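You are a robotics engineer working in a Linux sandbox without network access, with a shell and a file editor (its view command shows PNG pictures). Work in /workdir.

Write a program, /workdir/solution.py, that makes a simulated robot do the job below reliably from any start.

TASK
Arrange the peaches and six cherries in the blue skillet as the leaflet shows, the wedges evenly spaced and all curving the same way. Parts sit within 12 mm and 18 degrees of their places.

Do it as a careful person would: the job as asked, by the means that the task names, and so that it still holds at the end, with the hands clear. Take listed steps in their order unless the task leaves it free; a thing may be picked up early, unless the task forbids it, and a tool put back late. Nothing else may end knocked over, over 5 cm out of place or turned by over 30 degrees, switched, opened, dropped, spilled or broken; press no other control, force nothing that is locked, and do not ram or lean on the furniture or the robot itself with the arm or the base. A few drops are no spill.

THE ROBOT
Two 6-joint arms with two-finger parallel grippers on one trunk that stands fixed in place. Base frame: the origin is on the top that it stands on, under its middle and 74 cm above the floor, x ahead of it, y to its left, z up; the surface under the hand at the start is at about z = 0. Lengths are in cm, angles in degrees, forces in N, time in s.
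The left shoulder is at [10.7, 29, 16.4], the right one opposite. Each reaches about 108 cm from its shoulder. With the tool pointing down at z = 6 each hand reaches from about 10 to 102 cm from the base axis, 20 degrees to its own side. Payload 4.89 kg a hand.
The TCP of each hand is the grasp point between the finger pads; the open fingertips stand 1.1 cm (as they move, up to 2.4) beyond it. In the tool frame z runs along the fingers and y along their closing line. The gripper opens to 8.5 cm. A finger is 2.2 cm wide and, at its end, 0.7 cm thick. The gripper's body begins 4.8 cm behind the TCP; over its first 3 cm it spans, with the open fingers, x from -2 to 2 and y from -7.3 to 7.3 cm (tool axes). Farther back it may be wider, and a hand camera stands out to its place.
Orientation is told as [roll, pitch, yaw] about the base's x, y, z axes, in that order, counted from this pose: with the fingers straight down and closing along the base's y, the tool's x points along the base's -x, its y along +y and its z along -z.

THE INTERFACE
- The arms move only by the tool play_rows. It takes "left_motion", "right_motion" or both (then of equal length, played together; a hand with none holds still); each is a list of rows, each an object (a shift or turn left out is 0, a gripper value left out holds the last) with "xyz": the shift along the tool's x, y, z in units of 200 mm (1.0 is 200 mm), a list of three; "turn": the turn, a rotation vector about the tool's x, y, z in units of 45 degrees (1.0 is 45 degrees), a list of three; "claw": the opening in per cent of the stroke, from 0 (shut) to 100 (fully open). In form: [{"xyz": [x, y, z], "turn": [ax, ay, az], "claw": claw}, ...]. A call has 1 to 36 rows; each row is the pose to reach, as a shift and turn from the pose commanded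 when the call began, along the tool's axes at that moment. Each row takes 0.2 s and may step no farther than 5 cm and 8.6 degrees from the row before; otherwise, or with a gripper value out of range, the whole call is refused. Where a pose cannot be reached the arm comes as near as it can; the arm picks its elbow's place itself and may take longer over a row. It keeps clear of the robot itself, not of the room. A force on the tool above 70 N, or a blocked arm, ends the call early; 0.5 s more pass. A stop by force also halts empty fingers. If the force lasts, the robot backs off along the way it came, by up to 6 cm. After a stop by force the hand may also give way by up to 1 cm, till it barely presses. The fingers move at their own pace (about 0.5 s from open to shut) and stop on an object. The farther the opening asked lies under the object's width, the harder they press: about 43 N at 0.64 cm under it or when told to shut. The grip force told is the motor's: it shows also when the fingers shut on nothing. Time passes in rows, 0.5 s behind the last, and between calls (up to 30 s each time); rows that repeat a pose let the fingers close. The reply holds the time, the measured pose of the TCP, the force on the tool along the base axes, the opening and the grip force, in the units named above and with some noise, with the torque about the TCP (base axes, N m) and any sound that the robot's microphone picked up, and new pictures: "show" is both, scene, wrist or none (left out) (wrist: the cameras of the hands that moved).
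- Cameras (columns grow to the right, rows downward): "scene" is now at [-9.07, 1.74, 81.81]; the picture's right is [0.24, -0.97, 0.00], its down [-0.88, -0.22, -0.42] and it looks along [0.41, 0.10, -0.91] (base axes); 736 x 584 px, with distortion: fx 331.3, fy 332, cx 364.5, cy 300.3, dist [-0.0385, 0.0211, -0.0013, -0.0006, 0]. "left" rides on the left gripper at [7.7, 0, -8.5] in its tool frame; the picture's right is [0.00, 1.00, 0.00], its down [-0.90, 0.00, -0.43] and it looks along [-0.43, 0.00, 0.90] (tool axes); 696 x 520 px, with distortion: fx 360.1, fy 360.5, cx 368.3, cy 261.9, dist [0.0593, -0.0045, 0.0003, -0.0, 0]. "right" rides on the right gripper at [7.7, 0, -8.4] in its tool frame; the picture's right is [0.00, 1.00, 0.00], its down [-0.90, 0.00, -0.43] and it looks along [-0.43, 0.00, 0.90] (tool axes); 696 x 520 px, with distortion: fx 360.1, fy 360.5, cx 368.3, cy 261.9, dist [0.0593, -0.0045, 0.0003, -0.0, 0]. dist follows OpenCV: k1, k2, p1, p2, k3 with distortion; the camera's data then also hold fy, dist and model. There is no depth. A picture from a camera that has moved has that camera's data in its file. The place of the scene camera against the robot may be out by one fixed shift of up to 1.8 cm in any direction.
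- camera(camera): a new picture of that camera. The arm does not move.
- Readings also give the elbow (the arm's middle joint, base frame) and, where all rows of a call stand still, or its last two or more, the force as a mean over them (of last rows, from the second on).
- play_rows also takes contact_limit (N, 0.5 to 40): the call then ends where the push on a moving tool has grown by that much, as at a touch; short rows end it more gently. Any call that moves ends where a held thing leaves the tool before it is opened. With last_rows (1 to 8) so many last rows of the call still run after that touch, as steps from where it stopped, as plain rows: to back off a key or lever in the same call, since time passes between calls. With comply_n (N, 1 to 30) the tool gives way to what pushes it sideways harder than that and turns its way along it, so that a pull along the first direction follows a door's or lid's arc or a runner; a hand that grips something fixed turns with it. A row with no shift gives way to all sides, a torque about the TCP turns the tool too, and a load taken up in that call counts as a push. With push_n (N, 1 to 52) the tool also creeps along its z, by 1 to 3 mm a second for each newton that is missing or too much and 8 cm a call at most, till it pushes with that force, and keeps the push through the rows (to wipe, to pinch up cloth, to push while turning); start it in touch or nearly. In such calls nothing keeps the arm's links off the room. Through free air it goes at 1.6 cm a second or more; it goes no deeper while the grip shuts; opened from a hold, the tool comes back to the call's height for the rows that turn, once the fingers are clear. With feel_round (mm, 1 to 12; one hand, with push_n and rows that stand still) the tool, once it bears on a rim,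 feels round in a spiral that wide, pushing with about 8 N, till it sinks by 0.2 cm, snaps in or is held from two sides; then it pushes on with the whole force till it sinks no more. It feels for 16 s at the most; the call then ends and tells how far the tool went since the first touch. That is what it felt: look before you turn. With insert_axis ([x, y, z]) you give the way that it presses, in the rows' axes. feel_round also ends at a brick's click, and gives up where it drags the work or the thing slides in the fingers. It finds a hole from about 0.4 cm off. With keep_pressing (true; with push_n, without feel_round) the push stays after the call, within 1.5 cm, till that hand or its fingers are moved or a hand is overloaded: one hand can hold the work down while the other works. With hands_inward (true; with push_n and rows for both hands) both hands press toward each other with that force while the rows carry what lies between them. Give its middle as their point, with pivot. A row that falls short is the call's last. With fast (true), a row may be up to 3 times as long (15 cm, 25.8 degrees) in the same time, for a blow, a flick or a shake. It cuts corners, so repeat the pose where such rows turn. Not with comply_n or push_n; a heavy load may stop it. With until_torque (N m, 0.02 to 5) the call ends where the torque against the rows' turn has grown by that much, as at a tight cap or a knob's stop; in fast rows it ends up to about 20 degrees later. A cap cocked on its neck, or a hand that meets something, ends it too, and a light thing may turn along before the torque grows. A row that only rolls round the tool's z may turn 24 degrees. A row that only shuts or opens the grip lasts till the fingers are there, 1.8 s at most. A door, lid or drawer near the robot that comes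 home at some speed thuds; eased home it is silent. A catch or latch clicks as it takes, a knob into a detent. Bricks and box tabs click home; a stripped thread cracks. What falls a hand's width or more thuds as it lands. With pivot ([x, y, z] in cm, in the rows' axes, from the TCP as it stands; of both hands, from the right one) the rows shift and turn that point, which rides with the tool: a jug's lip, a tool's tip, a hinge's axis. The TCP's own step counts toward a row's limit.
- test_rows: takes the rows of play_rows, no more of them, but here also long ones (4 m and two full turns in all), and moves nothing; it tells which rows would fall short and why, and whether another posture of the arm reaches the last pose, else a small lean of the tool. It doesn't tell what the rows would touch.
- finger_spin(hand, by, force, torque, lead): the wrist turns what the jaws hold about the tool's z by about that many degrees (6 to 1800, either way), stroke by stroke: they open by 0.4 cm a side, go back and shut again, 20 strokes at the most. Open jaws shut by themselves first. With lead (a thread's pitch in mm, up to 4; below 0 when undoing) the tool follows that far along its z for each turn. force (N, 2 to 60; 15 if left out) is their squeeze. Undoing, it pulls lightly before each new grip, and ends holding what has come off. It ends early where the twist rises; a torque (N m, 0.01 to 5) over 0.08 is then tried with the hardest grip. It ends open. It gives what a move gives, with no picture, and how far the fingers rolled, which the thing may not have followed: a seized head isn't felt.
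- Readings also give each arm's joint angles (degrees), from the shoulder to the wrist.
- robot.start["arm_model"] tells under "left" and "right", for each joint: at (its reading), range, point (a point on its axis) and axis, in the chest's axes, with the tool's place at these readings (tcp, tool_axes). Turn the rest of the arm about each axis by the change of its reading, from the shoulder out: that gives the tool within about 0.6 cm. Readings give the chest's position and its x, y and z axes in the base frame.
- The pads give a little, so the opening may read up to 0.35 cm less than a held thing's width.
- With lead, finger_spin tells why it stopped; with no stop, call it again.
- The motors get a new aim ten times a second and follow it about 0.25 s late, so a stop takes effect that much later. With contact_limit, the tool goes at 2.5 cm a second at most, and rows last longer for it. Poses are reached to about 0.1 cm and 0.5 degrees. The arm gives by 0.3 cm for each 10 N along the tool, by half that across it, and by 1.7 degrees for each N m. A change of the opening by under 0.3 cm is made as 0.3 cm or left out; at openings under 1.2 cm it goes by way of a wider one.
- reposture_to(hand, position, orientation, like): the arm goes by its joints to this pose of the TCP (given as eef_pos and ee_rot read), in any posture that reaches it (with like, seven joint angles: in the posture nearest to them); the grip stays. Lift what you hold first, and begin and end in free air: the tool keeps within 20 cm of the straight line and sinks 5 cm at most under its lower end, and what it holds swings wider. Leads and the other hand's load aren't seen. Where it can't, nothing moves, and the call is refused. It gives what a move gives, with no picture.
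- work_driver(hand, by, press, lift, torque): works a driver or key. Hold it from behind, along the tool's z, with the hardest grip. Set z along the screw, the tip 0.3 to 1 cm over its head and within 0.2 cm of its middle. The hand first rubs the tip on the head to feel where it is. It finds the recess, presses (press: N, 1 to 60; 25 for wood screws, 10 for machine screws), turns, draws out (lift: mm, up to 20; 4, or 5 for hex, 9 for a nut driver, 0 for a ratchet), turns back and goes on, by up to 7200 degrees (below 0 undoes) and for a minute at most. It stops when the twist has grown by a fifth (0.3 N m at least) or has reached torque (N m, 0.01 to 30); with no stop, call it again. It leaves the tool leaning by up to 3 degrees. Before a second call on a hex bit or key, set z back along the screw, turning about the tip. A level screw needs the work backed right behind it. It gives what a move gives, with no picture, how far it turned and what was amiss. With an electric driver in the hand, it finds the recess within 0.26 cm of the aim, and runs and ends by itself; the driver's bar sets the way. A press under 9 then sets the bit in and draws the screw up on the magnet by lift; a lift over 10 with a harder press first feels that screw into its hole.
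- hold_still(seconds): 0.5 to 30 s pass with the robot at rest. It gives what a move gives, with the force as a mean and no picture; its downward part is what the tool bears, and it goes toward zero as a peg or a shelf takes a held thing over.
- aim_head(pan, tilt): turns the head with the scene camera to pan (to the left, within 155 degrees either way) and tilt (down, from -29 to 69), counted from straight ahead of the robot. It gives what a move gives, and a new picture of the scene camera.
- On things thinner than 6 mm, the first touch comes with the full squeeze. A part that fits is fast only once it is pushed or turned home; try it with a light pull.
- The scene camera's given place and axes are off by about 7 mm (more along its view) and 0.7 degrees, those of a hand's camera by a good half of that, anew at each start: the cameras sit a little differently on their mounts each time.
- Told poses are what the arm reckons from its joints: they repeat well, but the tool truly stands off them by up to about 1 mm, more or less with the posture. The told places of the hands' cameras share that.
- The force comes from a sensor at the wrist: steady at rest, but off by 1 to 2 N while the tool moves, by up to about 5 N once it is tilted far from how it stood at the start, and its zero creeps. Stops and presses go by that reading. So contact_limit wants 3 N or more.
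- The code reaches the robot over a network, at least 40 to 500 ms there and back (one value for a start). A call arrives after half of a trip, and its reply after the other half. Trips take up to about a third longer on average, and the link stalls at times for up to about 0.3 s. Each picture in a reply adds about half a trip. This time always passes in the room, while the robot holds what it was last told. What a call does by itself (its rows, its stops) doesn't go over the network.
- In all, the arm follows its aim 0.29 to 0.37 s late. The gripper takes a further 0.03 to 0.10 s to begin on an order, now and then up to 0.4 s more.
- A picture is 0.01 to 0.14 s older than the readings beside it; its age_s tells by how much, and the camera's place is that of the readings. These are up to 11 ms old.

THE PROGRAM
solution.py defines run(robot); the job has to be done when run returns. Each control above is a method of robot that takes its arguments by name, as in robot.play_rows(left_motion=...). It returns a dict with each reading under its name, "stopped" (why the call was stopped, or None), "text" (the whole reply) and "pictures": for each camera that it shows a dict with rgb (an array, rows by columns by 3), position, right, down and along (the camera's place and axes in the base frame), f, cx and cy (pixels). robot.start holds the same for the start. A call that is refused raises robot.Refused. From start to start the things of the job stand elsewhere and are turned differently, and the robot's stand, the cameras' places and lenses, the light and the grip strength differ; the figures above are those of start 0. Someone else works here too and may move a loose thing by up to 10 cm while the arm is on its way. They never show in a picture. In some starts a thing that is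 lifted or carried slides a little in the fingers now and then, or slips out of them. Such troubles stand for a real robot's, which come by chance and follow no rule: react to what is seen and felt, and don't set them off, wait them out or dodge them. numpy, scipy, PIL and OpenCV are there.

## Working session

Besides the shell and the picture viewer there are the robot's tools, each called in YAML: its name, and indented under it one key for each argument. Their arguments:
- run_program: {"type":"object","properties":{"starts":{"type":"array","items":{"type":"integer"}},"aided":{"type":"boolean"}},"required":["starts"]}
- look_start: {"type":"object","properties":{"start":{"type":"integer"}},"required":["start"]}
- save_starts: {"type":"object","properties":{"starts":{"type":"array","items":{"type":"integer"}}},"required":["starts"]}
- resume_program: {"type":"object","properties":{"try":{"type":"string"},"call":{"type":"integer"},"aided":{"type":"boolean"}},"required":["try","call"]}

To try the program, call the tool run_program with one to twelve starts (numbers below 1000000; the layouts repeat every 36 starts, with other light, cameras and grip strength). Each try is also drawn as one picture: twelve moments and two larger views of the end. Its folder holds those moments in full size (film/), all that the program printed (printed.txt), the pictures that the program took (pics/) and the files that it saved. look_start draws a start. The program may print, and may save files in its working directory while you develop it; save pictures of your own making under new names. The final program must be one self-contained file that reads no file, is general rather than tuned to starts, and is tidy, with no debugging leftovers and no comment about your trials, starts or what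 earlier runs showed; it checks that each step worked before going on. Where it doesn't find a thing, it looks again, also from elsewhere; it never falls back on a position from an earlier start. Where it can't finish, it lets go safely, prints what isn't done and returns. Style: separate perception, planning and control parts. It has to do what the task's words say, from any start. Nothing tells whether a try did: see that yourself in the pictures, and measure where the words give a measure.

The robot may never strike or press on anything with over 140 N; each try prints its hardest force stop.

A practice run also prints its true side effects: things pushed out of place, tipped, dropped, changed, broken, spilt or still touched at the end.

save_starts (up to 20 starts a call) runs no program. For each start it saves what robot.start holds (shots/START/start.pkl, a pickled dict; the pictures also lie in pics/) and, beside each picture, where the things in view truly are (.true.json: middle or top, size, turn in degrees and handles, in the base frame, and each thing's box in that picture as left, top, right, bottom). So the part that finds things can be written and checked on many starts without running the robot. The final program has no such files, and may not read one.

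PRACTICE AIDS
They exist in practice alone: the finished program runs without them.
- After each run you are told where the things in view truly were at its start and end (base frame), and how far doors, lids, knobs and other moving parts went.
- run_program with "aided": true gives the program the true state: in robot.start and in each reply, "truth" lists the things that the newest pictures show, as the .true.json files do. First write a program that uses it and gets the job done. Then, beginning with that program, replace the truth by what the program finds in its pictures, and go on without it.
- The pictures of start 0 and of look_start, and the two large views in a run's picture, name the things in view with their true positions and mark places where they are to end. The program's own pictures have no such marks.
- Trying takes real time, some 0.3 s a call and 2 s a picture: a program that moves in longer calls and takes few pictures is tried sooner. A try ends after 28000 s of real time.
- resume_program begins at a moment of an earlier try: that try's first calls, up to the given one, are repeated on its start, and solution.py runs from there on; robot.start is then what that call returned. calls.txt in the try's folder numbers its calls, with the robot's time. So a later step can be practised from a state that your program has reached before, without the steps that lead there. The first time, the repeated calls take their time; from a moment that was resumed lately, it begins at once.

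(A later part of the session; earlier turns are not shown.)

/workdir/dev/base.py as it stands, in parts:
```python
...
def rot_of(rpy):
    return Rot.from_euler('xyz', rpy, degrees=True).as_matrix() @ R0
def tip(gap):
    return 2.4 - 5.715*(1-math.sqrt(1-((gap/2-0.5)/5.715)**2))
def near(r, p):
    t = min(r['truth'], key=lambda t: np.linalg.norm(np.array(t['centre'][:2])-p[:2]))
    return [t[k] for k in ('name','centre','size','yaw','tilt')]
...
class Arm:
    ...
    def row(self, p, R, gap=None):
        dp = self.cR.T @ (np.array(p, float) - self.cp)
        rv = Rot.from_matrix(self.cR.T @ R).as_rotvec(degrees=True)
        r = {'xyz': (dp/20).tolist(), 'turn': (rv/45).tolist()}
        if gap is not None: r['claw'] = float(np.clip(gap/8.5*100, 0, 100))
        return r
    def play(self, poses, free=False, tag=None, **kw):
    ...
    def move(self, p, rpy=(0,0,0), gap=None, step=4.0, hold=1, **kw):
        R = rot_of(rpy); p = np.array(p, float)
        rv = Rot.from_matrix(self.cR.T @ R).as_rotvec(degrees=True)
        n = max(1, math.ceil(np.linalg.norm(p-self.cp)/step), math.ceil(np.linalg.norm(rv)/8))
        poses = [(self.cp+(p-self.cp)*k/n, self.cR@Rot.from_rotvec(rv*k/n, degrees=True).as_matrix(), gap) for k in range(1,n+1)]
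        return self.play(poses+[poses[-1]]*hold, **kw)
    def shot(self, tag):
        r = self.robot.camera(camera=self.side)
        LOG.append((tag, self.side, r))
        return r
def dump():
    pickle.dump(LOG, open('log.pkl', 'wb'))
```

```bash
cd /workdir/runs/006_start0; sed -n 1,36p printed.txt | cut -c1-150;  python3 - <<'E'
import pickle,cv2,numpy as np
L=pickle.load(open('log.pkl','rb'))
ims=[]
for i,(tag,side,r) in enumerate(L):
    W=[t for t in r['truth'] if t['name']=='peach wedge']
    print(i,tag,[(t['centre'][:2],t['yaw'],t['tilt']) for t in W if np.hypot(t['centre'][0]-34.2,t['centre'][1]-37)<2],[t['tilt'] for t in W])
    im=r['pictures'][side]['rgb'][230:470,220:500,::-1].copy()
    cv2.putText(im,tag,(5,25),0,0.7,(0,0,255),2); ims.append(im)
cv2.imwrite('/workdir/tmp/a.png',np.vstack([np.hstack(ims[i:i+4]) for i in (12,16,20)]))
E
```

```text
wedge [34.2 37.   1.1] -8.0 phi 0 h 0.02
l down err [-0.03  0.02  0.02] gap 3.63 grip 0.2 F [0.3, 0.2, 1.6] 
l g2.47 err [-0.01  0.01 -0.  ] gap 2.44 grip 0.2 F [0.7, -0.4, 0.9] 
l g2.39 err [-0.01  0.01  0.01] gap 2.38 grip 0.5 F [0.2, -0.6, 0.8] 
l g2.31 err [-0.    0.01  0.02] gap 2.41 grip 1.1 F [0.3, -0.3, 0.9] 
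l g2.23 err [0.02 0.   0.13] gap 2.28 grip 1.8 F [0.3, -0.3, 3.8] 
l g2.15 err [0.02 0.01 0.11] gap 2.28 grip 3.3 F [-0.4, 0.5, 3.7] 
['peach wedge', [34.3, 37.1, 1.1], [6.2, 2.6, 2.1], -8.0, 27]
l lift err [ 0.02  0.   -1.46] gap 2.11 grip 0.1 F [0.6, -0.1, -0.2] stopped in row 3 (left hand): the held thing left the tool; the commanded pose is
l back err [-0.03  0.03 -0.02] gap 2.11 grip 0.2 F [0.6, -0.2, 0.1] 
['peach wedge', [34.3, 37.0, 1.1], [6.2, 2.6, 2.1], -8.0, 25]
l down err [0.01 0.   0.11] gap 2.24 grip 2.3 F [-0.2, -0.9, 5.7] 
['peach wedge', [34.3, 37.1, 1.1], [6.2, 2.6, 2.1], -8.0, 25]
wedge [33.1 31.6  1.1] -18.0 phi -8 h 0.05
l down err [-0.02 -0.02 -0.06] gap 3.6 grip 0.0 F [0.5, -0.2, 1.2] 
l g2.47 err [-0.03 -0.03 -0.09] gap 2.48 grip 0.0 F [0.3, -0.4, 1.0] 
l g2.39 err [-0.03 -0.03 -0.09] gap 2.41 grip 0.1 F [0.2, -0.1, 0.7] 
l g2.31 err [-0.03 -0.03 -0.09] gap 2.28 grip 0.0 F [0.5, -0.1, 0.6] 
l g2.23 err [-0.04 -0.04 -0.08] gap 2.21 grip 0.1 F [0.8, -0.1, 0.6] 
l g2.15 err [-0.04 -0.04 -0.07] gap 2.11 grip 0.3 F [0.8, -0.4, 0.7] 
l g2.07 err [-0.05 -0.04 -0.07] gap 2.11 grip 0.0 F [0.7, 0.0, 0.6] 
l g1.99 err [-0.03 -0.04  0.02] gap 1.95 grip 5.7 F [0.9, -0.4, 2.0] 
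['peach wedge', [33.1, 31.6, 1.1], [6.2, 2.6, 2.1], -18.0, 24]
l lift err [-0.04 -0.05 -1.98] gap 2.08 grip 0.1 F [0.1, 0.5, 0.2] stopped in row 3 (left hand): the held thing left the tool; the commanded pose is n
l back err [-0.03 -0.   -0.04] gap 2.08 grip 0.1 F [0.6, -0.2, 0.3] 
['peach wedge', [33.0, 31.5, 1.1], [6.2, 2.6, 2.1], -18.0, 25]
l down err [-0.06 -0.01 -0.04] gap 2.08 grip 0.0 F [0.3, -0.2, 0.4] 
['peach wedge', [33.1, 31.6, 1.1], [6.2, 2.6, 2.1], -18.0, 25]
wedge [31.9 26.2  1.1] -9.0 phi -15 h 0.05
l down err [-0.01  0.06  0.03] gap 3.56 grip 0.0 F [0.1, -0.2, 1.2] 
l g2.47 err [-0.01  0.03 -0.03] gap 2.48 grip 0.1 F [0.3, -0.5, 0.6] 
l g2.39 err [-0.02  0.03 -0.04] gap 2.38 grip 0.0 F [0.0, -0.2, 0.7] 
l g2.31 err [-0.02  0.03 -0.03] gap 2.28 grip 0.1 F [0.2, -0.3, 0.6] 
l g2.23 err [-0.02  0.03 -0.03] gap 2.28 grip 0.1 F [0.4, -0.3, 0.4] 
l g2.15 err [-0.03  0.03 -0.02] gap 2.15 grip 0.0 F [-0.1, 0.0, 0.7] 
l g2.07 err [-0.03  0.03 -0.01] gap 2.08 grip 0.2 F [0.1, 0.1, 0.8] 
0 pre [([34.2, 37.0], -8.0, 25)] [25, 25, 25, 25, 25, 25, 25, 25, 25, 25]
1 grip [([34.3, 37.1], -8.0, 27)] [25, 27, 25, 25, 25, 25, 25, 25, 25, 25]
2 lift [([34.3, 37.0], -8.0, 25)] [25, 25, 25, 25, 25, 25, 25, 25, 25, 25]
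3 after [([34.3, 37.1], -8.0, 25)] [25, 25, 25, 25, 25, 25, 25, 25, 25, 25]
4 pre [([34.3, 37.1], -8.0, 25)] [25, 25, 25, 25, 25, 25, 25, 25, 25, 25]
5 grip [([34.6, 37.7], -13.0, 25)] [25, 25, 24, 25, 25, 25, 25, 25, 25, 25]
6 lift [([34.6, 37.7], -13.0, 25)] [25, 25, 25, 25, 25, 25, 25, 25, 25, 25]
7 after [([34.6, 37.7], -13.0, 25)] [25, 25, 25, 25, 25, 25, 25, 25, 25, 25]
8 pre [([34.6, 37.7], -13.0, 25)] [25, 25, 25, 25, 25, 25, 25, 25, 25, 25]
9 grip [([34.6, 37.7], -13.0, 25)] [25, 25, 25, 24, 25, 25, 25, 25, 25, 25]
10 lift [([34.6, 37.7], -13.0, 25)] [25, 25, 25, 25, 25, 25, 25, 25, 25, 25]
11 after [([34.6, 37.7], -13.0, 25)] [25, 25, 25, 25, 25, 25, 25, 25, 25, 25]
12 pre [([34.6, 37.7], -13.0, 25)] [25, 25, 25, 25, 25, 25, 25, 25, 25, 25]
13 grip [([34.6, 37.7], -14.0, 25)] [25, 25, 25, 25, 24, 25, 25, 25, 25, 25]
14 lift [([34.6, 37.7], -14.0, 25)] [25, 25, 25, 25, 25, 25, 25, 25, 25, 25]
15 after [([34.6, 37.8], -14.0, 25)] [25, 25, 25, 25, 25, 25, 25, 25, 25, 25]
16 pre [([34.6, 37.8], -14.0, 25)] [25, 25, 25, 25, 25, 25, 25, 25, 25, 25]
17 grip [([34.7, 37.8], -14.0, 25)] [25, 25, 25, 25, 25, 25, 25, 21, 25, 25]
18 lift [([34.7, 37.8], -14.0, 25)] [25, 25, 25, 25, 25, 25, 25, 21, 25, 25]
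19 after [([34.7, 37.8], -14.0, 25)] [25, 25, 25, 25, 25, 25, 25, 25, 25, 25]
20 pre [([34.7, 37.8], -14.0, 25)] [25, 25, 25, 25, 25, 25, 25, 25, 25, 25]
21 grip [([34.7, 37.8], -14.0, 25)] [25, 25, 25, 25, 25, 25, 25, 25, 23, 25]
22 lift [([34.7, 37.8], -14.0, 25)] [25, 25, 25, 25, 25, 25, 25, 25, 22, 25]
23 after [([34.7, 37.8], -14.0, 25)] [25, 25, 25, 25, 25, 25, 25, 25, 22, 25]
```

View /workdir/tmp/a.png

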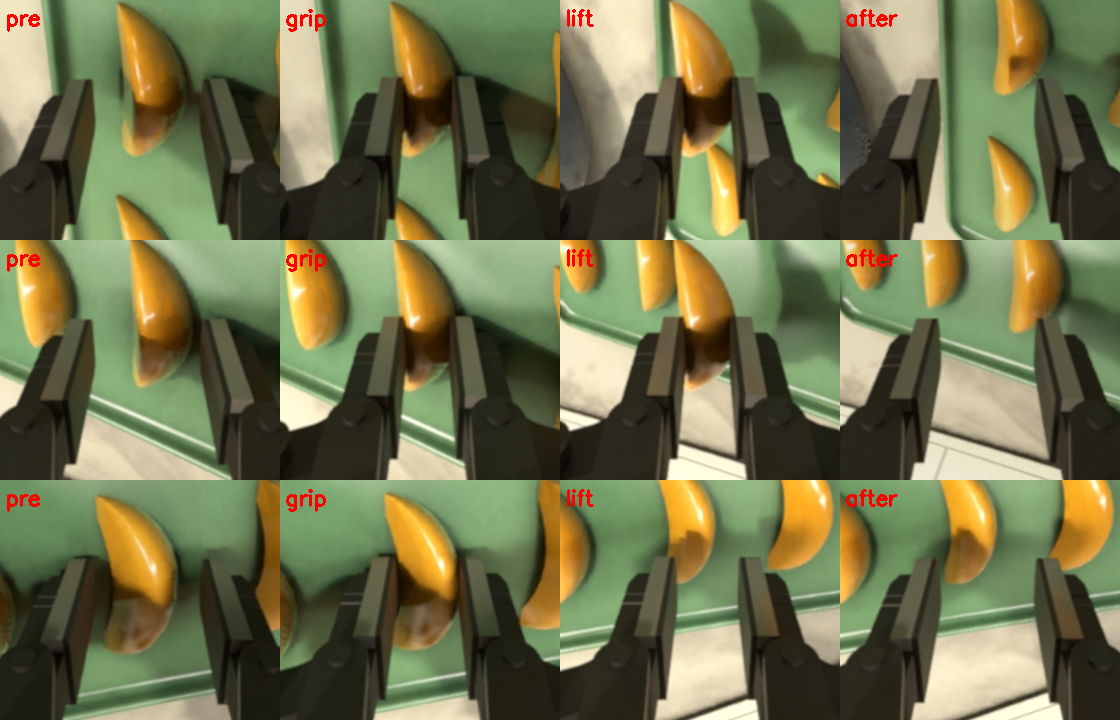

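```bash
cd /workdir; cat > dev/e4.py <<'E'
def wedges(robot, cases):
    L = Arm(robot,'left')
    T = robot.start['truth']
    L.move(L.p+[0,0,8],free=True); L.move([36,28,20],free=True)
    W = [t for t in T if t['name']=='peach wedge']
    for t, (phi,h,g) in zip(W, cases):
        c = np.array(t['centre']); y = t['yaw']
        rpy=(phi,0,y); R=rot_of(rpy); ey=np.array([-math.sin(math.radians(y)),math.cos(math.radians(y)),0])
        def tcp(g):
            mid = np.array([c[0],c[1],0])+ey*0.3
            mid[2] = 0.5+h+(g/2+0.7)*abs(math.sin(math.radians(phi)))
            return mid - R[:,2]*tip(g)
        L.move(tcp(3.2)+[0,0,3],rpy,gap=3.2,free=True)
        L.move(tcp(3.2),rpy,step=1)
        L.play([(tcp(3.2),R,2.2),(tcp(2.2),R,2.2),(tcp(2.2),R,2.2),(tcp(g),R,2.2),(tcp(g),R,2.2),(tcp(g),R,g),(tcp(g),R,g)])
        a=(L.gap,L.grip,L.F[2],round(L.p[2]-tcp(g)[2],2))
        L.move(tcp(g)+[0,0,3],rpy,step=1)
        b=(L.gap,L.grip)
        L.play([(tcp(g)+[0,0,1],R),(tcp(g)+[0,0,0.1],R),(tcp(g)+[0,0,0.1],R),(tcp(g)+[0,0,0.2],R,2.8),(tcp(2.8)+[0,0,1],R),(tcp(2.8)+[0,0,4],R)])
        print('RES',phi,h,g,'closed',a,'lifted',b)
    L.move([36,28,20]); r=L.shot('end')
    for t in W: print('END',t['centre'],t['yaw'],near(r,np.array(t['centre'])))
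def others(robot):
    A = Arm(robot,'right'); T = robot.start['truth']
    A.move(A.p+[0,0,8],free=True); A.move([30,-8,20],free=True,gap=0)
    A.move([32,-8,4.6],free=True)
    A.move([32,-8,2.6],step=0.08,contact_limit=3,tag='caramel'); print(A.p)
    A.move([32,-8,12],free=True)
    C=[t for t in T if t['name']=='candied cherry']
    H=[t for t in T if t['name']=='peach half'][0]
    for t,top,g0,h in [(H,4,5.9,0.8)]+[(c,f,2.1,0.2) for c,f in zip(C,(2,5,9,15,25))]:
        c=np.array(t['centre']); p=np.array([c[0],c[1],0.5+h+tip(g0-0.3)]); R=rot_of((0,0,0))
        A.move([c[0],c[1],12],gap=g0+1,free=True); A.move(p+[0,0,2],free=True); A.move(p,step=1)
        for g in np.arange(g0,0.5,-0.08):
            A.play([(p,R,g+0.4)]*2+[(p,R,g)]*2,tag='g%.2f'%g)
            if A.grip>top: break
        A.move(p+[0,0,3],step=1,tag='lift'); print(near(A.shot('lift'),c))
        A.move(p+[0,0,0.05],step=1); A.move(p,gap=g0+0.6); A.move(p+[0,0,6],free=True); print(c,near(A.shot('after'),c))
def run(robot):
    x = robot.start['left_eef_pos'][0]
    if abs(x-55.7)<0.1: wedges(robot,[(-25,0.05,g) for g in (1.7,1.6,1.5,1.4,1.3,1.2,1.1)]+[(-30,0.05,g) for g in (1.5,1.35,1.2)])
    elif abs(x-56.76)<0.1: wedges(robot,[(-25,0.25,g) for g in (1.5,1.4,1.3,1.2,1.1)]+[(-30,0.25,g) for g in (1.4,1.3,1.2,1.1,1.0)])
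    else: others(robot)
    dump()
E
cat dev/base.py dev/e4.py > solution.py
```

```text
(no output)
```

run_program:
  starts: [0,3,4]
  aided: true

```text
start 0: the program ran to its end; ended at 108 s after 54 calls; force stops 0; side effects: pw wedge broken; pw wedge broken; pw wedge broken; picture: runs/007_start0/film.png
truly, at the start (base frame, cm): peach wedge middle [35.4, 42.4, 1.1], turned -12.0 degrees; peach wedge middle [34.2, 37.0, 1.1], turned -8.0 degrees; peach wedge middle [33.1, 31.6, 1.1], turned -18.0 degrees; peach wedge middle [31.9, 26.2, 1.1], turned -9.0 degrees; peach wedge middle [30.7, 20.9, 1.1], turned -11.0 degrees; peach wedge middle [44.4, 40.4, 1.1], turned -18.0 degrees; peach wedge middle [43.2, 35.0, 1.1], turned -7.0 degrees; peach wedge middle [42.1, 29.6, 1.1], turned -15.0 degrees; peach wedge middle [40.9, 24.3, 1.1], turned -15.0 degrees; peach wedge middle [39.7, 18.9, 1.1], turned -7.0 degrees; peach half middle [14.7, -14.0, 1.7], turned -54.0 degrees; candied cherry middle [16.3, -20.4, 1.3], turned -54.0 degrees; candied cherry middle [18.9, -24.0, 1.3], turned -4.0 degrees; candied cherry middle [21.4, -27.6, 1.3], turned 46.0 degrees; candied cherry middle [20.2, -17.6, 1.3], turned 96.0 degrees; candied cherry middle [22.8, -21.2, 1.3], turned 146.0 degrees
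truly, at the end (base frame, cm): peach wedge middle [35.4, 42.3, 1.1], turned -13.0 degrees; peach wedge middle [34.3, 36.8, 1.1], turned -9.0 degrees; peach wedge middle [33.1, 31.7, 1.1], turned -18.0 degrees; peach wedge middle [32.0, 26.2, 1.1], turned -10.0 degrees; peach wedge middle [30.7, 20.8, 1.1], turned -12.0 degrees; peach wedge middle [44.4, 40.4, 1.1], turned -18.0 degrees; peach wedge middle [43.2, 34.8, 1.1], turned -8.0 degrees; peach wedge middle [42.0, 29.4, 1.1], turned -15.0 degrees; peach wedge middle [40.8, 24.2, 1.1], turned -15.0 degrees; peach wedge middle [39.7, 18.7, 1.1], turned -7.0 degrees; peach half middle [14.7, -14.0, 1.7], turned -54.0 degrees; candied cherry middle [16.3, -20.4, 1.3], turned -54.0 degrees; candied cherry middle [18.9, -24.0, 1.3], turned -4.0 degrees; candied cherry middle [21.4, -27.6, 1.3], turned 46.0 degrees; candied cherry middle [20.2, -17.6, 1.3], turned 96.0 degrees; candied cherry middle [22.8, -21.2, 1.3], turned 146.0 degrees
RES -25 0.05 1.7 closed (1.72, 0.1, 0.6, np.float64(0.01)) lifted (1.72, 0.1)
RES -25 0.05 1.6 closed (1.65, 0.2, 0.8, np.float64(0.05)) lifted (1.65, 0.1)
l None err [-0.03 -0.04  0.05] gap 1.49 grip 0.2 F [0.6, -0.1, 0.4] stopped in row 7 (left hand): the held thing left the tool; the commanded pose is now the 
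RES -25 0.05 1.5 closed (1.49, 0.2, 0.4, np.float64(0.05)) lifted (1.49, 0.1)
RES -25 0.05 1.4 closed (1.58, 6.9, 1.6, np.float64(0.02)) lifted (1.58, 6.7)
RES -25 0.05 1.3 closed (1.52, 8.4, 4.6, np.float64(0.08)) lifted (1.52, 8.3)
RES -25 0.05 1.2 closed (1.45, 10.7, 3.8, np.float64(0.06)) lifted (1.45, 11.4)
RES -25 0.05 1.1 closed (1.32, 10.7, 5.0, np.float64(0.03)) lifted (1.32, 10.9)
RES -30 0.05 1.5 closed (1.55, 2.6, 3.8, np.float64(0.04)) lifted (1.52, 2.3)
RES -30 0.05 1.35 closed (1.49, 7.2, 3.1, np.float64(0.07)) lifted (1.49, 7.4)
RES -30 0.05 1.2 closed (1.45, 10.8, 3.3, np.float64(0.11)) lifted (1.45, 10.1)
END [35.4, 42.4, 1.1] -12.0 ['peach wedge', [35.4, 42.3, 1.1], [6.2, 2.6, 2.1], -13.0, 25]
END [34.2, 37.0, 1.1] -8.0 ['peach wedge', [34.3, 36.8, 1.1], [6.2, 2.6, 2.1], -9.0, 25]
END [33.1, 31.6, 1.1] -18.0 ['peach wedge', [33.1, 31.7, 1.1], [6.2, 2.6, 2.1], -18.0, 19]
END [31.9, 26.2, 1.1] -9.0 ['peach wedge', [32.0, 26.2, 1.1], [6.2, 2.6, 2.1], -10.0, 25]
END [30.7, 20.9, 1.1] -11.0 ['peach wedge', [30.7, 20.8, 1.1], [6.2, 2.6, 2.1], -12.0, 24]
END [44.4, 40.4, 1.1] -18.0 ['peach wedge', [44.4, 40.4, 1.1], [6.2, 2.6, 2.1], -18.0, 22]
END [43.2, 35.0, 1.1] -7.0 ['peach wedge', [43.2, 34.8, 1.1], [6.2, 2.6, 2.1], -8.0, 21]
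END [42.1, 29.6, 1.1] -15.0 ['peach wedge', [42.0, 29.4, 1.1], [6.2, 2.6, 2.1], -15.0, 25]
END [40.9, 24.3, 1.1] -15.0 ['peach wedge', [40.8, 24.2, 1.1], [6.2, 2.6, 2.1], -15.0, 25]
END [39.7, 18.9, 1.1] -7.0 ['peach wedge', [39.7, 18.7, 1.1], [6.2, 2.6, 2.1], -7.0, 24]

start 3: the program ran to its end; ended at 114 s after 54 calls; force stops 0; side effects: none; picture: runs/007_start3/film.png
truly, at the start (base frame, cm): peach wedge middle [31.4, 40.1, 1.1], turned -13.0 degrees; peach wedge middle [30.2, 34.7, 1.1], turned -8.0 degrees; peach wedge middle [28.9, 29.4, 1.1], turned -19.0 degrees; peach wedge middle [27.7, 24.0, 1.1], turned -9.0 degrees; peach wedge middle [26.5, 18.6, 1.1], turned -12.0 degrees; peach wedge middle [40.4, 38.0, 1.1], turned -18.0 degrees; peach wedge middle [39.1, 32.7, 1.1], turned -7.0 degrees; peach wedge middle [37.9, 27.3, 1.1], turned -15.0 degrees; peach wedge middle [36.7, 21.9, 1.1], turned -16.0 degrees; peach wedge middle [35.4, 16.6, 1.1], turned -7.0 degrees; peach half middle [23.5, -33.8, 1.7], turned -67.0 degrees; candied cherry middle [23.8, -40.4, 1.3], turned -67.0 degrees; candied cherry middle [25.5, -44.5, 1.3], turned -17.0 degrees; candied cherry middle [28.2, -38.5, 1.3], turned 83.0 degrees; candied cherry middle [29.9, -42.6, 1.3], turned 133.0 degrees; candied cherry middle [31.7, -46.6, 1.3], turned -177.0 degrees
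truly, at the end (base frame, cm): peach wedge middle [31.4, 39.9, 1.1], turned -14.0 degrees; peach wedge middle [30.1, 34.5, 1.1], turned -8.0 degrees; peach wedge middle [28.8, 29.2, 1.1], turned -19.0 degrees; peach wedge middle [27.7, 24.0, 1.1], turned -9.0 degrees; peach wedge middle [26.5, 18.6, 1.1], turned -12.0 degrees; peach wedge middle [40.3, 37.9, 1.1], turned -18.0 degrees; peach wedge middle [39.1, 32.4, 1.1], turned -7.0 degrees; peach wedge middle [37.8, 27.0, 1.1], turned -15.0 degrees; peach wedge middle [36.6, 21.7, 1.1], turned -16.0 degrees; peach wedge middle [35.4, 16.3, 1.1], turned -7.0 degrees; peach half middle [23.5, -33.8, 1.7], turned -67.0 degrees; candied cherry middle [23.8, -40.4, 1.3], turned -67.0 degrees; candied cherry middle [25.5, -44.5, 1.3], turned -17.0 degrees; candied cherry middle [28.2, -38.5, 1.3], turned 83.0 degrees; candied cherry middle [29.9, -42.6, 1.3], turned 133.0 degrees; candied cherry middle [31.7, -46.6, 1.3], turned -177.0 degrees
RES -25 0.25 1.5 closed (1.55, 1.3, 1.6, np.float64(0.03)) lifted (1.55, 2.0)
RES -25 0.25 1.4 closed (1.48, 1.7, 0.8, np.float64(0.08)) lifted (1.48, 1.3)
RES -25 0.25 1.3 closed (1.51, 6.1, 0.9, np.float64(0.04)) lifted (1.51, 5.9)
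RES -25 0.25 1.2 closed (1.15, 0.1, 0.8, np.float64(3.15)) lifted (1.15, 0.1)
RES -25 0.25 1.1 closed (1.04, 0.1, 0.8, np.float64(1.61)) lifted (1.04, 0.2)
RES -30 0.25 1.4 closed (1.44, 0.1, 1.1, np.float64(0.72)) lifted (1.44, 0.0)
RES -30 0.25 1.3 closed (1.37, 0.1, 0.6, np.float64(0.36)) lifted (1.37, 0.2)
l None err [-0.01 -0.01 -0.33] gap 1.15 grip 0.2 F [-0.9, -0.6, -0.1] stopped in row 3 (left hand): the held thing left the tool; the commanded pose is now the 
RES -30 0.25 1.2 closed (1.3, 2.3, 4.5, np.float64(0.26)) lifted (1.15, 0.2)
RES -30 0.25 1.1 closed (1.44, 9.4, 1.0, np.float64(0.01)) lifted (1.44, 9.7)
RES -30 0.25 1.0 closed (1.48, 11.7, 1.2, np.float64(0.0)) lifted (1.48, 11.8)
END [31.4, 40.1, 1.1] -13.0 ['peach wedge', [31.4, 39.9, 1.1], [6.2, 2.6, 2.1], -14.0, 25]
END [30.2, 34.7, 1.1] -8.0 ['peach wedge', [30.1, 34.5, 1.1], [6.2, 2.6, 2.1], -8.0, 24]
END [28.9, 29.4, 1.1] -19.0 ['peach wedge', [28.8, 29.2, 1.1], [6.2, 2.6, 2.1], -19.0, 25]
END [27.7, 24.0, 1.1] -9.0 ['peach wedge', [27.7, 24.0, 1.1], [6.2, 2.6, 2.1], -9.0, 25]
END [26.5, 18.6, 1.1] -12.0 ['peach wedge', [26.5, 18.6, 1.1], [6.2, 2.6, 2.1], -12.0, 25]
END [40.4, 38.0, 1.1] -18.0 ['peach wedge', [40.3, 37.9, 1.1], [6.2, 2.6, 2.1], -18.0, 25]
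END [39.1, 32.7, 1.1] -7.0 ['peach wedge', [39.1, 32.4, 1.1], [6.2, 2.6, 2.1], -7.0, 25]
END [37.9, 27.3, 1.1] -15.0 ['peach wedge', [37.8, 27.0, 1.1], [6.2, 2.6, 2.1], -15.0, 25]
END [36.7, 21.9, 1.1] -16.0 ['peach wedge', [36.6, 21.7, 1.1], [6.2, 2.6, 2.1], -16.0, 25]
END [35.4, 16.6, 1.1] -7.0 ['peach wedge', [35.4, 16.3, 1.1], [6.2, 2.6, 2.1], -7.0, 25]

start 4: the program ran to its end; ended at 358 s after 227 calls; force stops 0; side effects: none; picture: runs/007_start4/film.png
truly, at the start (base frame, cm): peach wedge middle [28.5, 39.3, 1.1], turned -15.0 degrees; peach wedge middle [27.1, 34.0, 1.1], turned -10.0 degrees; peach wedge middle [25.8, 28.7, 1.1], turned -21.0 degrees; peach wedge middle [24.4, 23.4, 1.1], turned -11.0 degrees; peach wedge middle [23.0, 18.1, 1.1], turned -13.0 degrees; peach wedge middle [37.4, 37.0, 1.1], turned -20.0 degrees; peach wedge middle [36.0, 31.7, 1.1], turned -9.0 degrees; peach wedge middle [34.6, 26.4, 1.1], turned -17.0 degrees; peach wedge middle [33.3, 21.0, 1.1], turned -17.0 degrees; peach wedge middle [31.9, 15.7, 1.1], turned -9.0 degrees; peach half middle [24.1, -28.5, 1.7], turned -77.0 degrees; candied cherry middle [23.2, -35.1, 1.3], turned -77.0 degrees; candied cherry middle [24.2, -39.4, 1.3], turned -27.0 degrees; candied cherry middle [25.2, -43.7, 1.3], turned 23.0 degrees; candied cherry middle [27.9, -34.0, 1.3], turned 73.0 degrees; candied cherry middle [28.9, -38.3, 1.3], turned 123.0 degrees
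truly, at the end (base frame, cm): peach wedge middle [28.5, 39.3, 1.1], turned -15.0 degrees; peach wedge middle [27.1, 34.0, 1.1], turned -10.0 degrees; peach wedge middle [25.8, 28.7, 1.1], turned -21.0 degrees; peach wedge middle [24.4, 23.4, 1.1], turned -11.0 degrees; peach wedge middle [23.0, 18.1, 1.1], turned -13.0 degrees; peach wedge middle [37.4, 37.0, 1.1], turned -20.0 degrees; peach wedge middle [36.0, 31.7, 1.1], turned -9.0 degrees; peach wedge middle [34.6, 26.4, 1.1], turned -17.0 degrees; peach wedge middle [33.3, 21.0, 1.1], turned -17.0 degrees; peach wedge middle [31.9, 15.7, 1.1], turned -9.0 degrees; peach half middle [24.1, -28.5, 1.7], turned -77.0 degrees; candied cherry middle [23.2, -35.1, 1.3], turned -77.0 degrees; candied cherry middle [24.2, -39.4, 1.3], turned -27.0 degrees; candied cherry middle [25.2, -43.7, 1.3], turned 23.0 degrees; candied cherry middle [27.9, -34.0, 1.3], turned 73.0 degrees; candied cherry middle [28.9, -38.3, 1.3], turned 123.0 degrees
, -0.2, -0.1] 
r g1.30 err [-0.06  0.5   1.97] gap 1.29 grip 0.1 F [0.4, -0.3, 0.4] 
r g1.22 err [-0.06  0.5   1.96] gap 1.16 grip 0.0 F [0.1, -0.2, 0.0] 
r g1.14 err [-0.06  0.5   1.97] gap 1.16 grip 0.1 F [-0.1, 0.4, -0.2] 
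r g1.06 err [-0.06  0.5   1.96] gap 1.09 grip 0.2 F [0.1, -0.2, 0.4] 
r g0.98 err [-0.06  0.5   1.96] gap 0.95 grip 0.1 F [0.1, 0.0, 0.0] 
r g0.90 err [-0.06  0.5   1.96] gap 0.92 grip 0.0 F [0.4, 0.0, 0.1] 
r g0.82 err [-0.06  0.5   1.96] gap 0.85 grip 0.0 F [0.2, -0.4, 0.2] 
r g0.74 err [-0.06  0.5   1.96] gap 0.71 grip 0.1 F [0.5, -0.1, 0.4] 
r g0.66 err [-0.06  0.5   1.96] gap 0.65 grip 0.0 F [0.2, 0.2, 0.2] 
r g0.58 err [-0.06  0.5   1.96] gap 0.65 grip 0.1 F [0.2, 0.1, 0.2] 
r lift err [-0.05  0.53  1.94] gap 0.65 grip 0.0 F [0.0, 0.3, -0.5] 
['candied cherry', [27.9, -34.0, 1.3], [1.9, 1.9, 1.7], 73.0, 0]
[ 27.9 -34.    1.3] ['candied cherry', [27.9, -34.0, 1.3], [1.9, 1.9, 1.7], 73.0, 0]
r g2.10 err [0.   0.15 1.55] gap 2.11 grip 0.0 F [0.1, 0.1, -0.3] 
r g2.02 err [0.   0.15 1.55] gap 2.04 grip 0.1 F [0.2, -0.1, -0.2] 
r g1.94 err [0.   0.15 1.55] gap 1.9 grip 0.0 F [0.0, 0.1, -0.4] 
r g1.86 err [0.   0.15 1.55] gap 1.84 grip 0.1 F [0.0, -0.2, -0.3] 
r g1.78 err [0.   0.15 1.55] gap 1.84 grip 0.0 F [0.3, -0.2, -0.5] 
r g1.70 err [0.   0.15 1.55] gap 1.73 grip 0.2 F [0.1, -0.1, -0.3] 
r g1.62 err [0.   0.15 1.55] gap 1.63 grip 0.2 F [0.1, -0.3, -0.3] 
r g1.54 err [0.   0.15 1.55] gap 1.53 grip 0.0 F [0.3, -0.2, -0.5] 
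r g1.46 err [0.   0.15 1.55] gap 1.39 grip 0.1 F [0.1, 0.2, -0.4] 
r g1.38 err [0.   0.15 1.55] gap 1.39 grip 0.1 F [0.3, -0.2, -0.8] 
r g1.30 err [0.   0.15 1.55] gap 1.33 grip 0.1 F [0.6, -0.1, 0.0] 
r g1.22 err [0.   0.15 1.55] gap 1.19 grip 0.0 F [0.4, -0.2, -0.6] 
r g1.14 err [0.   0.15 1.55] gap 1.12 grip 0.0 F [0.3, 0.0, -0.3] 
r g1.06 err [0.   0.15 1.55] gap 1.05 grip 0.1 F [0.1, 0.0, -0.5] 
r g0.98 err [0.   0.15 1.55] gap 1.05 grip 0.0 F [-0.1, 0.0, -0.3] 
r g0.90 err [0.   0.15 1.55] gap 0.85 grip 0.1 F [-0.1, -0.1, -0.4] 
r g0.82 err [0.   0.15 1.55] gap 0.92 grip 0.1 F [0.3, 0.1, -0.2] 
r g0.74 err [0.   0.15 1.55] gap 0.82 grip 0.1 F [0.1, 0.1, -0.6] 
r g0.66 err [0.   0.15 1.55] gap 0.65 grip 0.0 F [0.3, 0.0, -0.7] 
r g0.58 err [0.   0.15 1.55] gap 0.65 grip 0.2 F [0.1, 0.1, -0.1] 
r lift err [0.   0.16 1.53] gap 0.65 grip 0.0 F [0.7, -0.2, -0.5] 
['candied cherry', [28.9, -38.3, 1.3], [1.9, 1.9, 1.7], 123.0, 0]
[ 28.9 -38.3   1.3] ['candied cherry', [28.9, -38.3, 1.3], [1.9, 1.9, 1.7], 123.0, 0]
```

```bash
cd /workdir/runs; for d in $(ls -d 0* | tail -3); do echo $d; grep -v -E 'grip 0\.[012] F .* $' $d/printed.txt | cut -c1-150; done
```

```text
007_start0
RES -25 0.05 1.7 closed (1.72, 0.1, 0.6, np.float64(0.01)) lifted (1.72, 0.1)
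RES -25 0.05 1.6 closed (1.65, 0.2, 0.8, np.float64(0.05)) lifted (1.65, 0.1)
RES -25 0.05 1.5 closed (1.49, 0.2, 0.4, np.float64(0.05)) lifted (1.49, 0.1)
RES -25 0.05 1.4 closed (1.58, 6.9, 1.6, np.float64(0.02)) lifted (1.58, 6.7)
RES -25 0.05 1.3 closed (1.52, 8.4, 4.6, np.float64(0.08)) lifted (1.52, 8.3)
RES -25 0.05 1.2 closed (1.45, 10.7, 3.8, np.float64(0.06)) lifted (1.45, 11.4)
RES -25 0.05 1.1 closed (1.32, 10.7, 5.0, np.float64(0.03)) lifted (1.32, 10.9)
RES -30 0.05 1.5 closed (1.55, 2.6, 3.8, np.float64(0.04)) lifted (1.52, 2.3)
RES -30 0.05 1.35 closed (1.49, 7.2, 3.1, np.float64(0.07)) lifted (1.49, 7.4)
RES -30 0.05 1.2 closed (1.45, 10.8, 3.3, np.float64(0.11)) lifted (1.45, 10.1)
END [35.4, 42.4, 1.1] -12.0 ['peach wedge', [35.4, 42.3, 1.1], [6.2, 2.6, 2.1], -13.0, 25]
END [34.2, 37.0, 1.1] -8.0 ['peach wedge', [34.3, 36.8, 1.1], [6.2, 2.6, 2.1], -9.0, 25]
END [33.1, 31.6, 1.1] -18.0 ['peach wedge', [33.1, 31.7, 1.1], [6.2, 2.6, 2.1], -18.0, 19]
END [31.9, 26.2, 1.1] -9.0 ['peach wedge', [32.0, 26.2, 1.1], [6.2, 2.6, 2.1], -10.0, 25]
END [30.7, 20.9, 1.1] -11.0 ['peach wedge', [30.7, 20.8, 1.1], [6.2, 2.6, 2.1], -12.0, 24]
END [44.4, 40.4, 1.1] -18.0 ['peach wedge', [44.4, 40.4, 1.1], [6.2, 2.6, 2.1], -18.0, 22]
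END [43.2, 35.0, 1.1] -7.0 ['peach wedge', [43.2, 34.8, 1.1], [6.2, 2.6, 2.1], -8.0, 21]
END [42.1, 29.6, 1.1] -15.0 ['peach wedge', [42.0, 29.4, 1.1], [6.2, 2.6, 2.1], -15.0, 25]
END [40.9, 24.3, 1.1] -15.0 ['peach wedge', [40.8, 24.2, 1.1], [6.2, 2.6, 2.1], -15.0, 25]
END [39.7, 18.9, 1.1] -7.0 ['peach wedge', [39.7, 18.7, 1.1], [6.2, 2.6, 2.1], -7.0, 24]
007_start3
RES -25 0.25 1.5 closed (1.55, 1.3, 1.6, np.float64(0.03)) lifted (1.55, 2.0)
RES -25 0.25 1.4 closed (1.48, 1.7, 0.8, np.float64(0.08)) lifted (1.48, 1.3)
RES -25 0.25 1.3 closed (1.51, 6.1, 0.9, np.float64(0.04)) lifted (1.51, 5.9)
RES -25 0.25 1.2 closed (1.15, 0.1, 0.8, np.float64(3.15)) lifted (1.15, 0.1)
RES -25 0.25 1.1 closed (1.04, 0.1, 0.8, np.float64(1.61)) lifted (1.04, 0.2)
RES -30 0.25 1.4 closed (1.44, 0.1, 1.1, np.float64(0.72)) lifted (1.44, 0.0)
RES -30 0.25 1.3 closed (1.37, 0.1, 0.6, np.float64(0.36)) lifted (1.37, 0.2)
RES -30 0.25 1.2 closed (1.3, 2.3, 4.5, np.float64(0.26)) lifted (1.15, 0.2)
RES -30 0.25 1.1 closed (1.44, 9.4, 1.0, np.float64(0.01)) lifted (1.44, 9.7)
RES -30 0.25 1.0 closed (1.48, 11.7, 1.2, np.float64(0.0)) lifted (1.48, 11.8)
END [31.4, 40.1, 1.1] -13.0 ['peach wedge', [31.4, 39.9, 1.1], [6.2, 2.6, 2.1], -14.0, 25]
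END [30.2, 34.7, 1.1] -8.0 ['peach wedge', [30.1, 34.5, 1.1], [6.2, 2.6, 2.1], -8.0, 24]
END [28.9, 29.4, 1.1] -19.0 ['peach wedge', [28.8, 29.2, 1.1], [6.2, 2.6, 2.1], -19.0, 25]
END [27.7, 24.0, 1.1] -9.0 ['peach wedge', [27.7, 24.0, 1.1], [6.2, 2.6, 2.1], -9.0, 25]
END [26.5, 18.6, 1.1] -12.0 ['peach wedge', [26.5, 18.6, 1.1], [6.2, 2.6, 2.1], -12.0, 25]
END [40.4, 38.0, 1.1] -18.0 ['peach wedge', [40.3, 37.9, 1.1], [6.2, 2.6, 2.1], -18.0, 25]
END [39.1, 32.7, 1.1] -7.0 ['peach wedge', [39.1, 32.4, 1.1], [6.2, 2.6, 2.1], -7.0, 25]
END [37.9, 27.3, 1.1] -15.0 ['peach wedge', [37.8, 27.0, 1.1], [6.2, 2.6, 2.1], -15.0, 25]
END [36.7, 21.9, 1.1] -16.0 ['peach wedge', [36.6, 21.7, 1.1], [6.2, 2.6, 2.1], -16.0, 25]
END [35.4, 16.6, 1.1] -7.0 ['peach wedge', [35.4, 16.3, 1.1], [6.2, 2.6, 2.1], -7.0, 25]
007_start4
r caramel err [0.02 0.01 0.68] gap 0.0 grip 28.1 F [0.3, 0.2, 0.5] stopped in row 21 (right hand): the force on the tool changed by as much as was ask
[32.02 -7.99  3.28]
['peach half', [24.1, -28.5, 1.7], [5.6, 5.6, 2.3], -77.0, 0]
[ 24.1 -28.5   1.7] ['peach half', [24.1, -28.5, 1.7], [5.6, 5.6, 2.3], -77.0, 0]
['candied cherry', [23.2, -35.1, 1.3], [1.9, 1.9, 1.7], -77.0, 0]
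[ 23.2 -35.1   1.3] ['candied cherry', [23.2, -35.1, 1.3], [1.9, 1.9, 1.7], -77.0, 0]
['candied cherry', [24.2, -39.4, 1.3], [1.9, 1.9, 1.7], -27.0, 0]
[ 24.2 -39.4   1.3] ['candied cherry', [24.2, -39.4, 1.3], [1.9, 1.9, 1.7], -27.0, 0]
['candied cherry', [25.2, -43.7, 1.3], [1.9, 1.9, 1.7], 23.0, 0]
[ 25.2 -43.7   1.3] ['candied cherry', [25.2, -43.7, 1.3], [1.9, 1.9, 1.7], 23.0, 0]
['candied cherry', [27.9, -34.0, 1.3], [1.9, 1.9, 1.7], 73.0, 0]
[ 27.9 -34.    1.3] ['candied cherry', [27.9, -34.0, 1.3], [1.9, 1.9, 1.7], 73.0, 0]
['candied cherry', [28.9, -38.3, 1.3], [1.9, 1.9, 1.7], 123.0, 0]
[ 28.9 -38.3   1.3] ['candied cherry', [28.9, -38.3, 1.3], [1.9, 1.9, 1.7], 123.0, 0]
```

```bash
cd /workdir; python3 - <<'E'
import json,pickle,numpy as np
for s in range(36):
    t=json.load(open(f'/workdir/shots/{s}/pics/000_scene.true.json'))['things']
    W=np.array([x['centre'] for x in t if x['name']=='peach wedge']); C=np.array([x['centre'] for x in t if x['name']in('candied cherry','peach half')])
    Y=[x['yaw'] for x in t if x['name']=='peach wedge']
    dl=lambda P:np.hypot(P[:,0]-6,P[:,1]-42); dr=lambda P:np.hypot(P[:,0]-6,P[:,1]+42)
    i=dr(C).argmin()
    print(s,'W dl %.0f-%.0f dr %.0f-%.0f yaw %d..%d z %s'%(dl(W).min(),dl(W).max(),dr(W).min(),dr(W).max(),min(Y),max(Y),set(W[:,2])),'| C dr %.0f-%.0f dl %.0f-%.0f'%(dr(C).min(),dr(C).max(),dl(C).min(),dl(C).max()),C[i,:2])
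E
cat > dev/e5.py <<'E'
def run(robot):
    A = Arm(robot,'right'); L = Arm(robot,'left')
    A.move(A.p+[0,0,8],free=True); A.move([36,-30,20],free=True)
    L.move(L.p+[0,0,8],free=True); L.move([36,30,20],free=True)
    import time
    for arm,p,rpy in [(A,[28.9,-38.3,3],(0,0,0)),(A,[28.9,-38.3,3],(0,0,90)),(A,[28.9,-38.3,3],(0,0,-90)),(A,[28.9,-38.3,3],(0,15,0)),(A,[23.2,-35.1,3],(0,0,0)),(A,[23.2,-35.1,3],(0,25,0)),(L,[26.5,19.8,3.6],(-25,0,-12)),(L,[31,-46,3],(0,0,0))]:
        t=time.time()
        r=robot.test_rows(**{arm.side+'_motion':[arm.row(p,rot_of(rpy))]})
        print(p,rpy,{k:v for k,v in r.items() if k not in('pictures','truth')},time.time()-t)
E
cat dev/base.py dev/e5.py > solution.py
```

```text
0 W dl 29-41 dr 68-91 yaw -18..-7 z {np.float64(1.1)} | C dr 21-29 dl 57-71 [ 21.4 -27.6]
1 W dl 24-36 dr 77-100 yaw -9..3 z {np.float64(1.1)} | C dr 15-30 dl 63-73 [ 15.1 -30.1]
2 W dl 19-34 dr 66-88 yaw -16..-4 z {np.float64(1.1)} | C dr 31-38 dl 72-87 [ 35.4 -30.7]
3 W dl 25-39 dr 64-87 yaw -19..-7 z {np.float64(1.1)} | C dr 18-26 dl 78-92 [ 23.8 -40.4]
4 W dl 23-37 dr 62-85 yaw -21..-9 z {np.float64(1.1)} | C dr 18-23 dl 73-88 [ 24.2 -39.4]
5 W dl 22-38 dr 70-94 yaw 6..17 z {np.float64(1.1)} | C dr 22-34 dl 62-77 [ 25.4 -31.3]
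6 W dl 24-39 dr 66-90 yaw -11..1 z {np.float64(1.1)} | C dr 18-29 dl 67-80 [ 23.3 -36.5]
7 W dl 18-36 dr 63-87 yaw 6..17 z {np.float64(1.1)} | C dr 26-39 dl 81-91 [ 32.3 -41.4]
8 W dl 25-36 dr 78-102 yaw -7..5 z {np.float64(1.1)} | C dr 21-36 dl 54-66 [ 15.5 -23.2]
9 W dl 24-43 dr 65-89 yaw 2..14 z {np.float64(1.1)} | C dr 16-26 dl 65-80 [ 20.8 -36.4]
10 W dl 19-33 dr 64-86 yaw -21..-9 z {np.float64(1.1)} | C dr 27-33 dl 76-91 [ 32.7 -36. ]
11 W dl 19-36 dr 62-86 yaw -7..5 z {np.float64(1.1)} | C dr 16-29 dl 67-78 [ 20.1 -35. ]
12 W dl 24-38 dr 60-82 yaw -26..-15 z {np.float64(1.1)} | C dr 15-21 dl 73-88 [ 21.2 -39.7]
13 W dl 29-46 dr 66-90 yaw -4..8 z {np.float64(1.1)} | C dr 17-28 dl 66-79 [ 21.6 -35.7]
14 W dl 22-36 dr 77-100 yaw 8..20 z {np.float64(1.1)} | C dr 17-30 dl 56-71 [ 15.7 -28.4]
15 W dl 29-40 dr 78-102 yaw -8..3 z {np.float64(1.1)} | C dr 21-29 dl 59-74 [ 22.5 -29.8]
16 W dl 21-40 dr 65-89 yaw 3..15 z {np.float64(1.1)} | C dr 20-26 dl 73-89 [ 25.3 -35.7]
17 W dl 24-36 dr 66-89 yaw -20..-9 z {np.float64(1.1)} | C dr 14-22 dl 69-84 [ 18.5 -36. ]
18 W dl 21-35 dr 67-90 yaw -13..-1 z {np.float64(1.1)} | C dr 24-32 dl 70-85 [ 30.1 -38.5]
19 W dl 16-31 dr 75-98 yaw -26..-15 z {np.float64(1.1)} | C dr 15-30 dl 58-72 [ 14.5 -29.4]
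20 W dl 23-35 dr 67-90 yaw -28..-17 z {np.float64(1.1)} | C dr 22-33 dl 78-87 [ 27.7 -42.1]
21 W dl 17-34 dr 65-89 yaw 1..12 z {np.float64(1.1)} | C dr 22-28 dl 69-84 [ 24.9 -31. ]
22 W dl 22-36 dr 64-87 yaw -18..-6 z {np.float64(1.1)} | C dr 27-32 dl 70-85 [ 30.1 -30.5]
23 W dl 19-33 dr 76-98 yaw -21..-9 z {np.float64(1.1)} | C dr 24-35 dl 52-67 [ 21.5 -23.5]
24 W dl 19-39 dr 58-82 yaw -8..3 z {np.float64(1.1)} | C dr 24-30 dl 75-90 [ 29.6 -36.4]
25 W dl 22-34 dr 67-89 yaw -22..-10 z {np.float64(1.1)} | C dr 19-28 dl 60-75 [ 21.5 -31.2]
26 W dl 26-46 dr 61-85 yaw -1..11 z {np.float64(1.1)} | C dr 32-37 dl 84-96 [ 38.  -44.7]
27 W dl 21-38 dr 70-94 yaw 4..16 z {np.float64(1.1)} | C dr 19-28 dl 70-84 [ 25.1 -39.4]
28 W dl 20-32 dr 70-93 yaw -29..-17 z {np.float64(1.1)} | C dr 13-28 dl 61-73 [ 13.  -30.9]
29 W dl 19-33 dr 62-84 yaw -22..-10 z {np.float64(1.1)} | C dr 13-22 dl 72-86 [ 19.4 -42.8]
30 W dl 21-35 dr 65-89 yaw 7..19 z {np.float64(1.1)} | C dr 15-28 dl 70-84 [ 20.  -37.9]
31 W dl 24-38 dr 75-99 yaw 4..16 z {np.float64(1.1)} | C dr 17-32 dl 60-71 [ 16.  -28.4]
32 W dl 21-33 dr 67-90 yaw -31..-19 z {np.float64(1.1)} | C dr 23-29 dl 74-89 [ 28.  -35.3]
33 W dl 16-39 dr 63-85 yaw 15..26 z {np.float64(1.1)} | C dr 21-27 dl 76-92 [ 26.9 -38.3]
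34 W dl 16-39 dr 57-81 yaw 5..16 z {np.float64(1.1)} | C dr 15-20 dl 73-88 [ 19.9 -35.7]
35 W dl 17-34 dr 63-86 yaw -12..0 z {np.float64(1.1)} | C dr 22-32 dl 79-88 [ 27.6 -43.6]
```

run_program:
  starts: [4]

```text
start 4: the program ran to its end; ended at 8 s after 12 calls; force stops 0; side effects: none; picture: runs/008_start4/film.png
truly, at the start (base frame, cm): peach wedge middle [28.5, 39.3, 1.1], turned -15.0 degrees; peach wedge middle [27.1, 34.0, 1.1], turned -10.0 degrees; peach wedge middle [25.8, 28.7, 1.1], turned -21.0 degrees; peach wedge middle [24.4, 23.4, 1.1], turned -11.0 degrees; peach wedge middle [23.0, 18.1, 1.1], turned -13.0 degrees; peach wedge middle [37.4, 37.0, 1.1], turned -20.0 degrees; peach wedge middle [36.0, 31.7, 1.1], turned -9.0 degrees; peach wedge middle [34.6, 26.4, 1.1], turned -17.0 degrees; peach wedge middle [33.3, 21.0, 1.1], turned -17.0 degrees; peach wedge middle [31.9, 15.7, 1.1], turned -9.0 degrees; peach half middle [24.1, -28.5, 1.7], turned -77.0 degrees; candied cherry middle [23.2, -35.1, 1.3], turned -77.0 degrees; candied cherry middle [24.2, -39.4, 1.3], turned -27.0 degrees; candied cherry middle [25.2, -43.7, 1.3], turned 23.0 degrees; candied cherry middle [27.9, -34.0, 1.3], turned 73.0 degrees; candied cherry middle [28.9, -38.3, 1.3], turned 123.0 degrees
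truly, at the end (base frame, cm): peach wedge middle [28.5, 39.3, 1.1], turned -15.0 degrees; peach wedge middle [27.1, 34.0, 1.1], turned -10.0 degrees; peach wedge middle [25.8, 28.7, 1.1], turned -21.0 degrees; peach wedge middle [24.4, 23.4, 1.1], turned -11.0 degrees; peach wedge middle [23.0, 18.1, 1.1], turned -13.0 degrees; peach wedge middle [37.4, 37.0, 1.1], turned -20.0 degrees; peach wedge middle [36.0, 31.7, 1.1], turned -9.0 degrees; peach wedge middle [34.6, 26.4, 1.1], turned -17.0 degrees; peach wedge middle [33.3, 21.0, 1.1], turned -17.0 degrees; peach wedge middle [31.9, 15.7, 1.1], turned -9.0 degrees; peach half middle [24.1, -28.5, 1.7], turned -77.0 degrees; candied cherry middle [23.2, -35.1, 1.3], turned -77.0 degrees; candied cherry middle [24.2, -39.4, 1.3], turned -27.0 degrees; candied cherry middle [25.2, -43.7, 1.3], turned 23.0 degrees; candied cherry middle [27.9, -34.0, 1.3], turned 73.0 degrees; candied cherry middle [28.9, -38.3, 1.3], turned 123.0 degrees
"} 0.1582939624786377
[28.9, -38.3, 3] (0, 0, 90) {'stopped': None, 'text': "right hand would fall short: row 1 (row 1: the arm would meet the robot's body; short by 1.2 cm and 5.0 degrees; no clear posture reaches the last pose from here; it does with the tool turned by [0.0, -15.0, 0.0] degrees about the base axes)", 'right hand would fall short': "row 1 (row 1: the arm would meet the robot's body; short by 1.2 cm and 5.0 degrees; no clear posture reaches the last pose from here; it does with the tool turned by [0.0, -15.0, 0.0] degrees about the base axes)"} 0.1712045669555664
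[28.9, -38.3, 3] (0, 0, -90) {'stopped': None, 'text': "right hand would fall short: row 1 (row 1: the arm would meet the robot's body; short by 1.2 cm and 5.0 degrees; no clear posture reaches the last pose from here; it does with the tool turned by [0.0, 15.0, 0.0] degrees about the base axes)", 'right hand would fall short': "row 1 (row 1: the arm would meet the robot's body; short by 1.2 cm and 5.0 degrees; no clear posture reaches the last pose from here; it does with the tool turned by [0.0, 15.0, 0.0] degrees about the base axes)"} 0.1715395450592041
[28.9, -38.3, 3] (0, 15, 0) {'stopped': None, 'text': 'every row is in reach', 'every row is in reach': ''} 0.14512395858764648
[23.2, -35.1, 3] (0, 0, 0) {'stopped': None, 'text': "right hand would fall short: row 1 (row 1: the arm would meet the robot's body; short by 6.3 cm and 0.0 degrees; no clear posture reaches the last pose from here; it does with the tool turned by [-11.0, 11.0, 0.0] degrees about the base axes)", 'right hand would fall short': "row 1 (row 1: the arm would meet the robot's body; short by 6.3 cm and 0.0 degrees; no clear posture reaches the last pose from here; it does with the tool turned by [-11.0, 11.0, 0.0] degrees about the base axes)"} 0.18062615394592285
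[23.2, -35.1, 3] (0, 25, 0) {'stopped': None, 'text': 'every row is in reach', 'every row is in reach': ''} 0.13702702522277832
[26.5, 19.8, 3.6] (-25, 0, -12) {'stopped': None, 'text': 'every row is in reach', 'every row is in reach': ''} 0.1589508056640625
[31, -46, 3] (0, 0, 0) {'stopped': None, 'text': 'left hand would fall short: row 1 (row 1: the arm would meet the other arm; short by 27.0 cm and 0.0 degrees; no clear posture reaches the last pose from here)', 'left hand would fall short': 'row 1 (row 1: the arm would meet the other arm; short by 27.0 cm and 0.0 degrees; no clear posture reaches the last pose from here)'} 0.234649658203125
```

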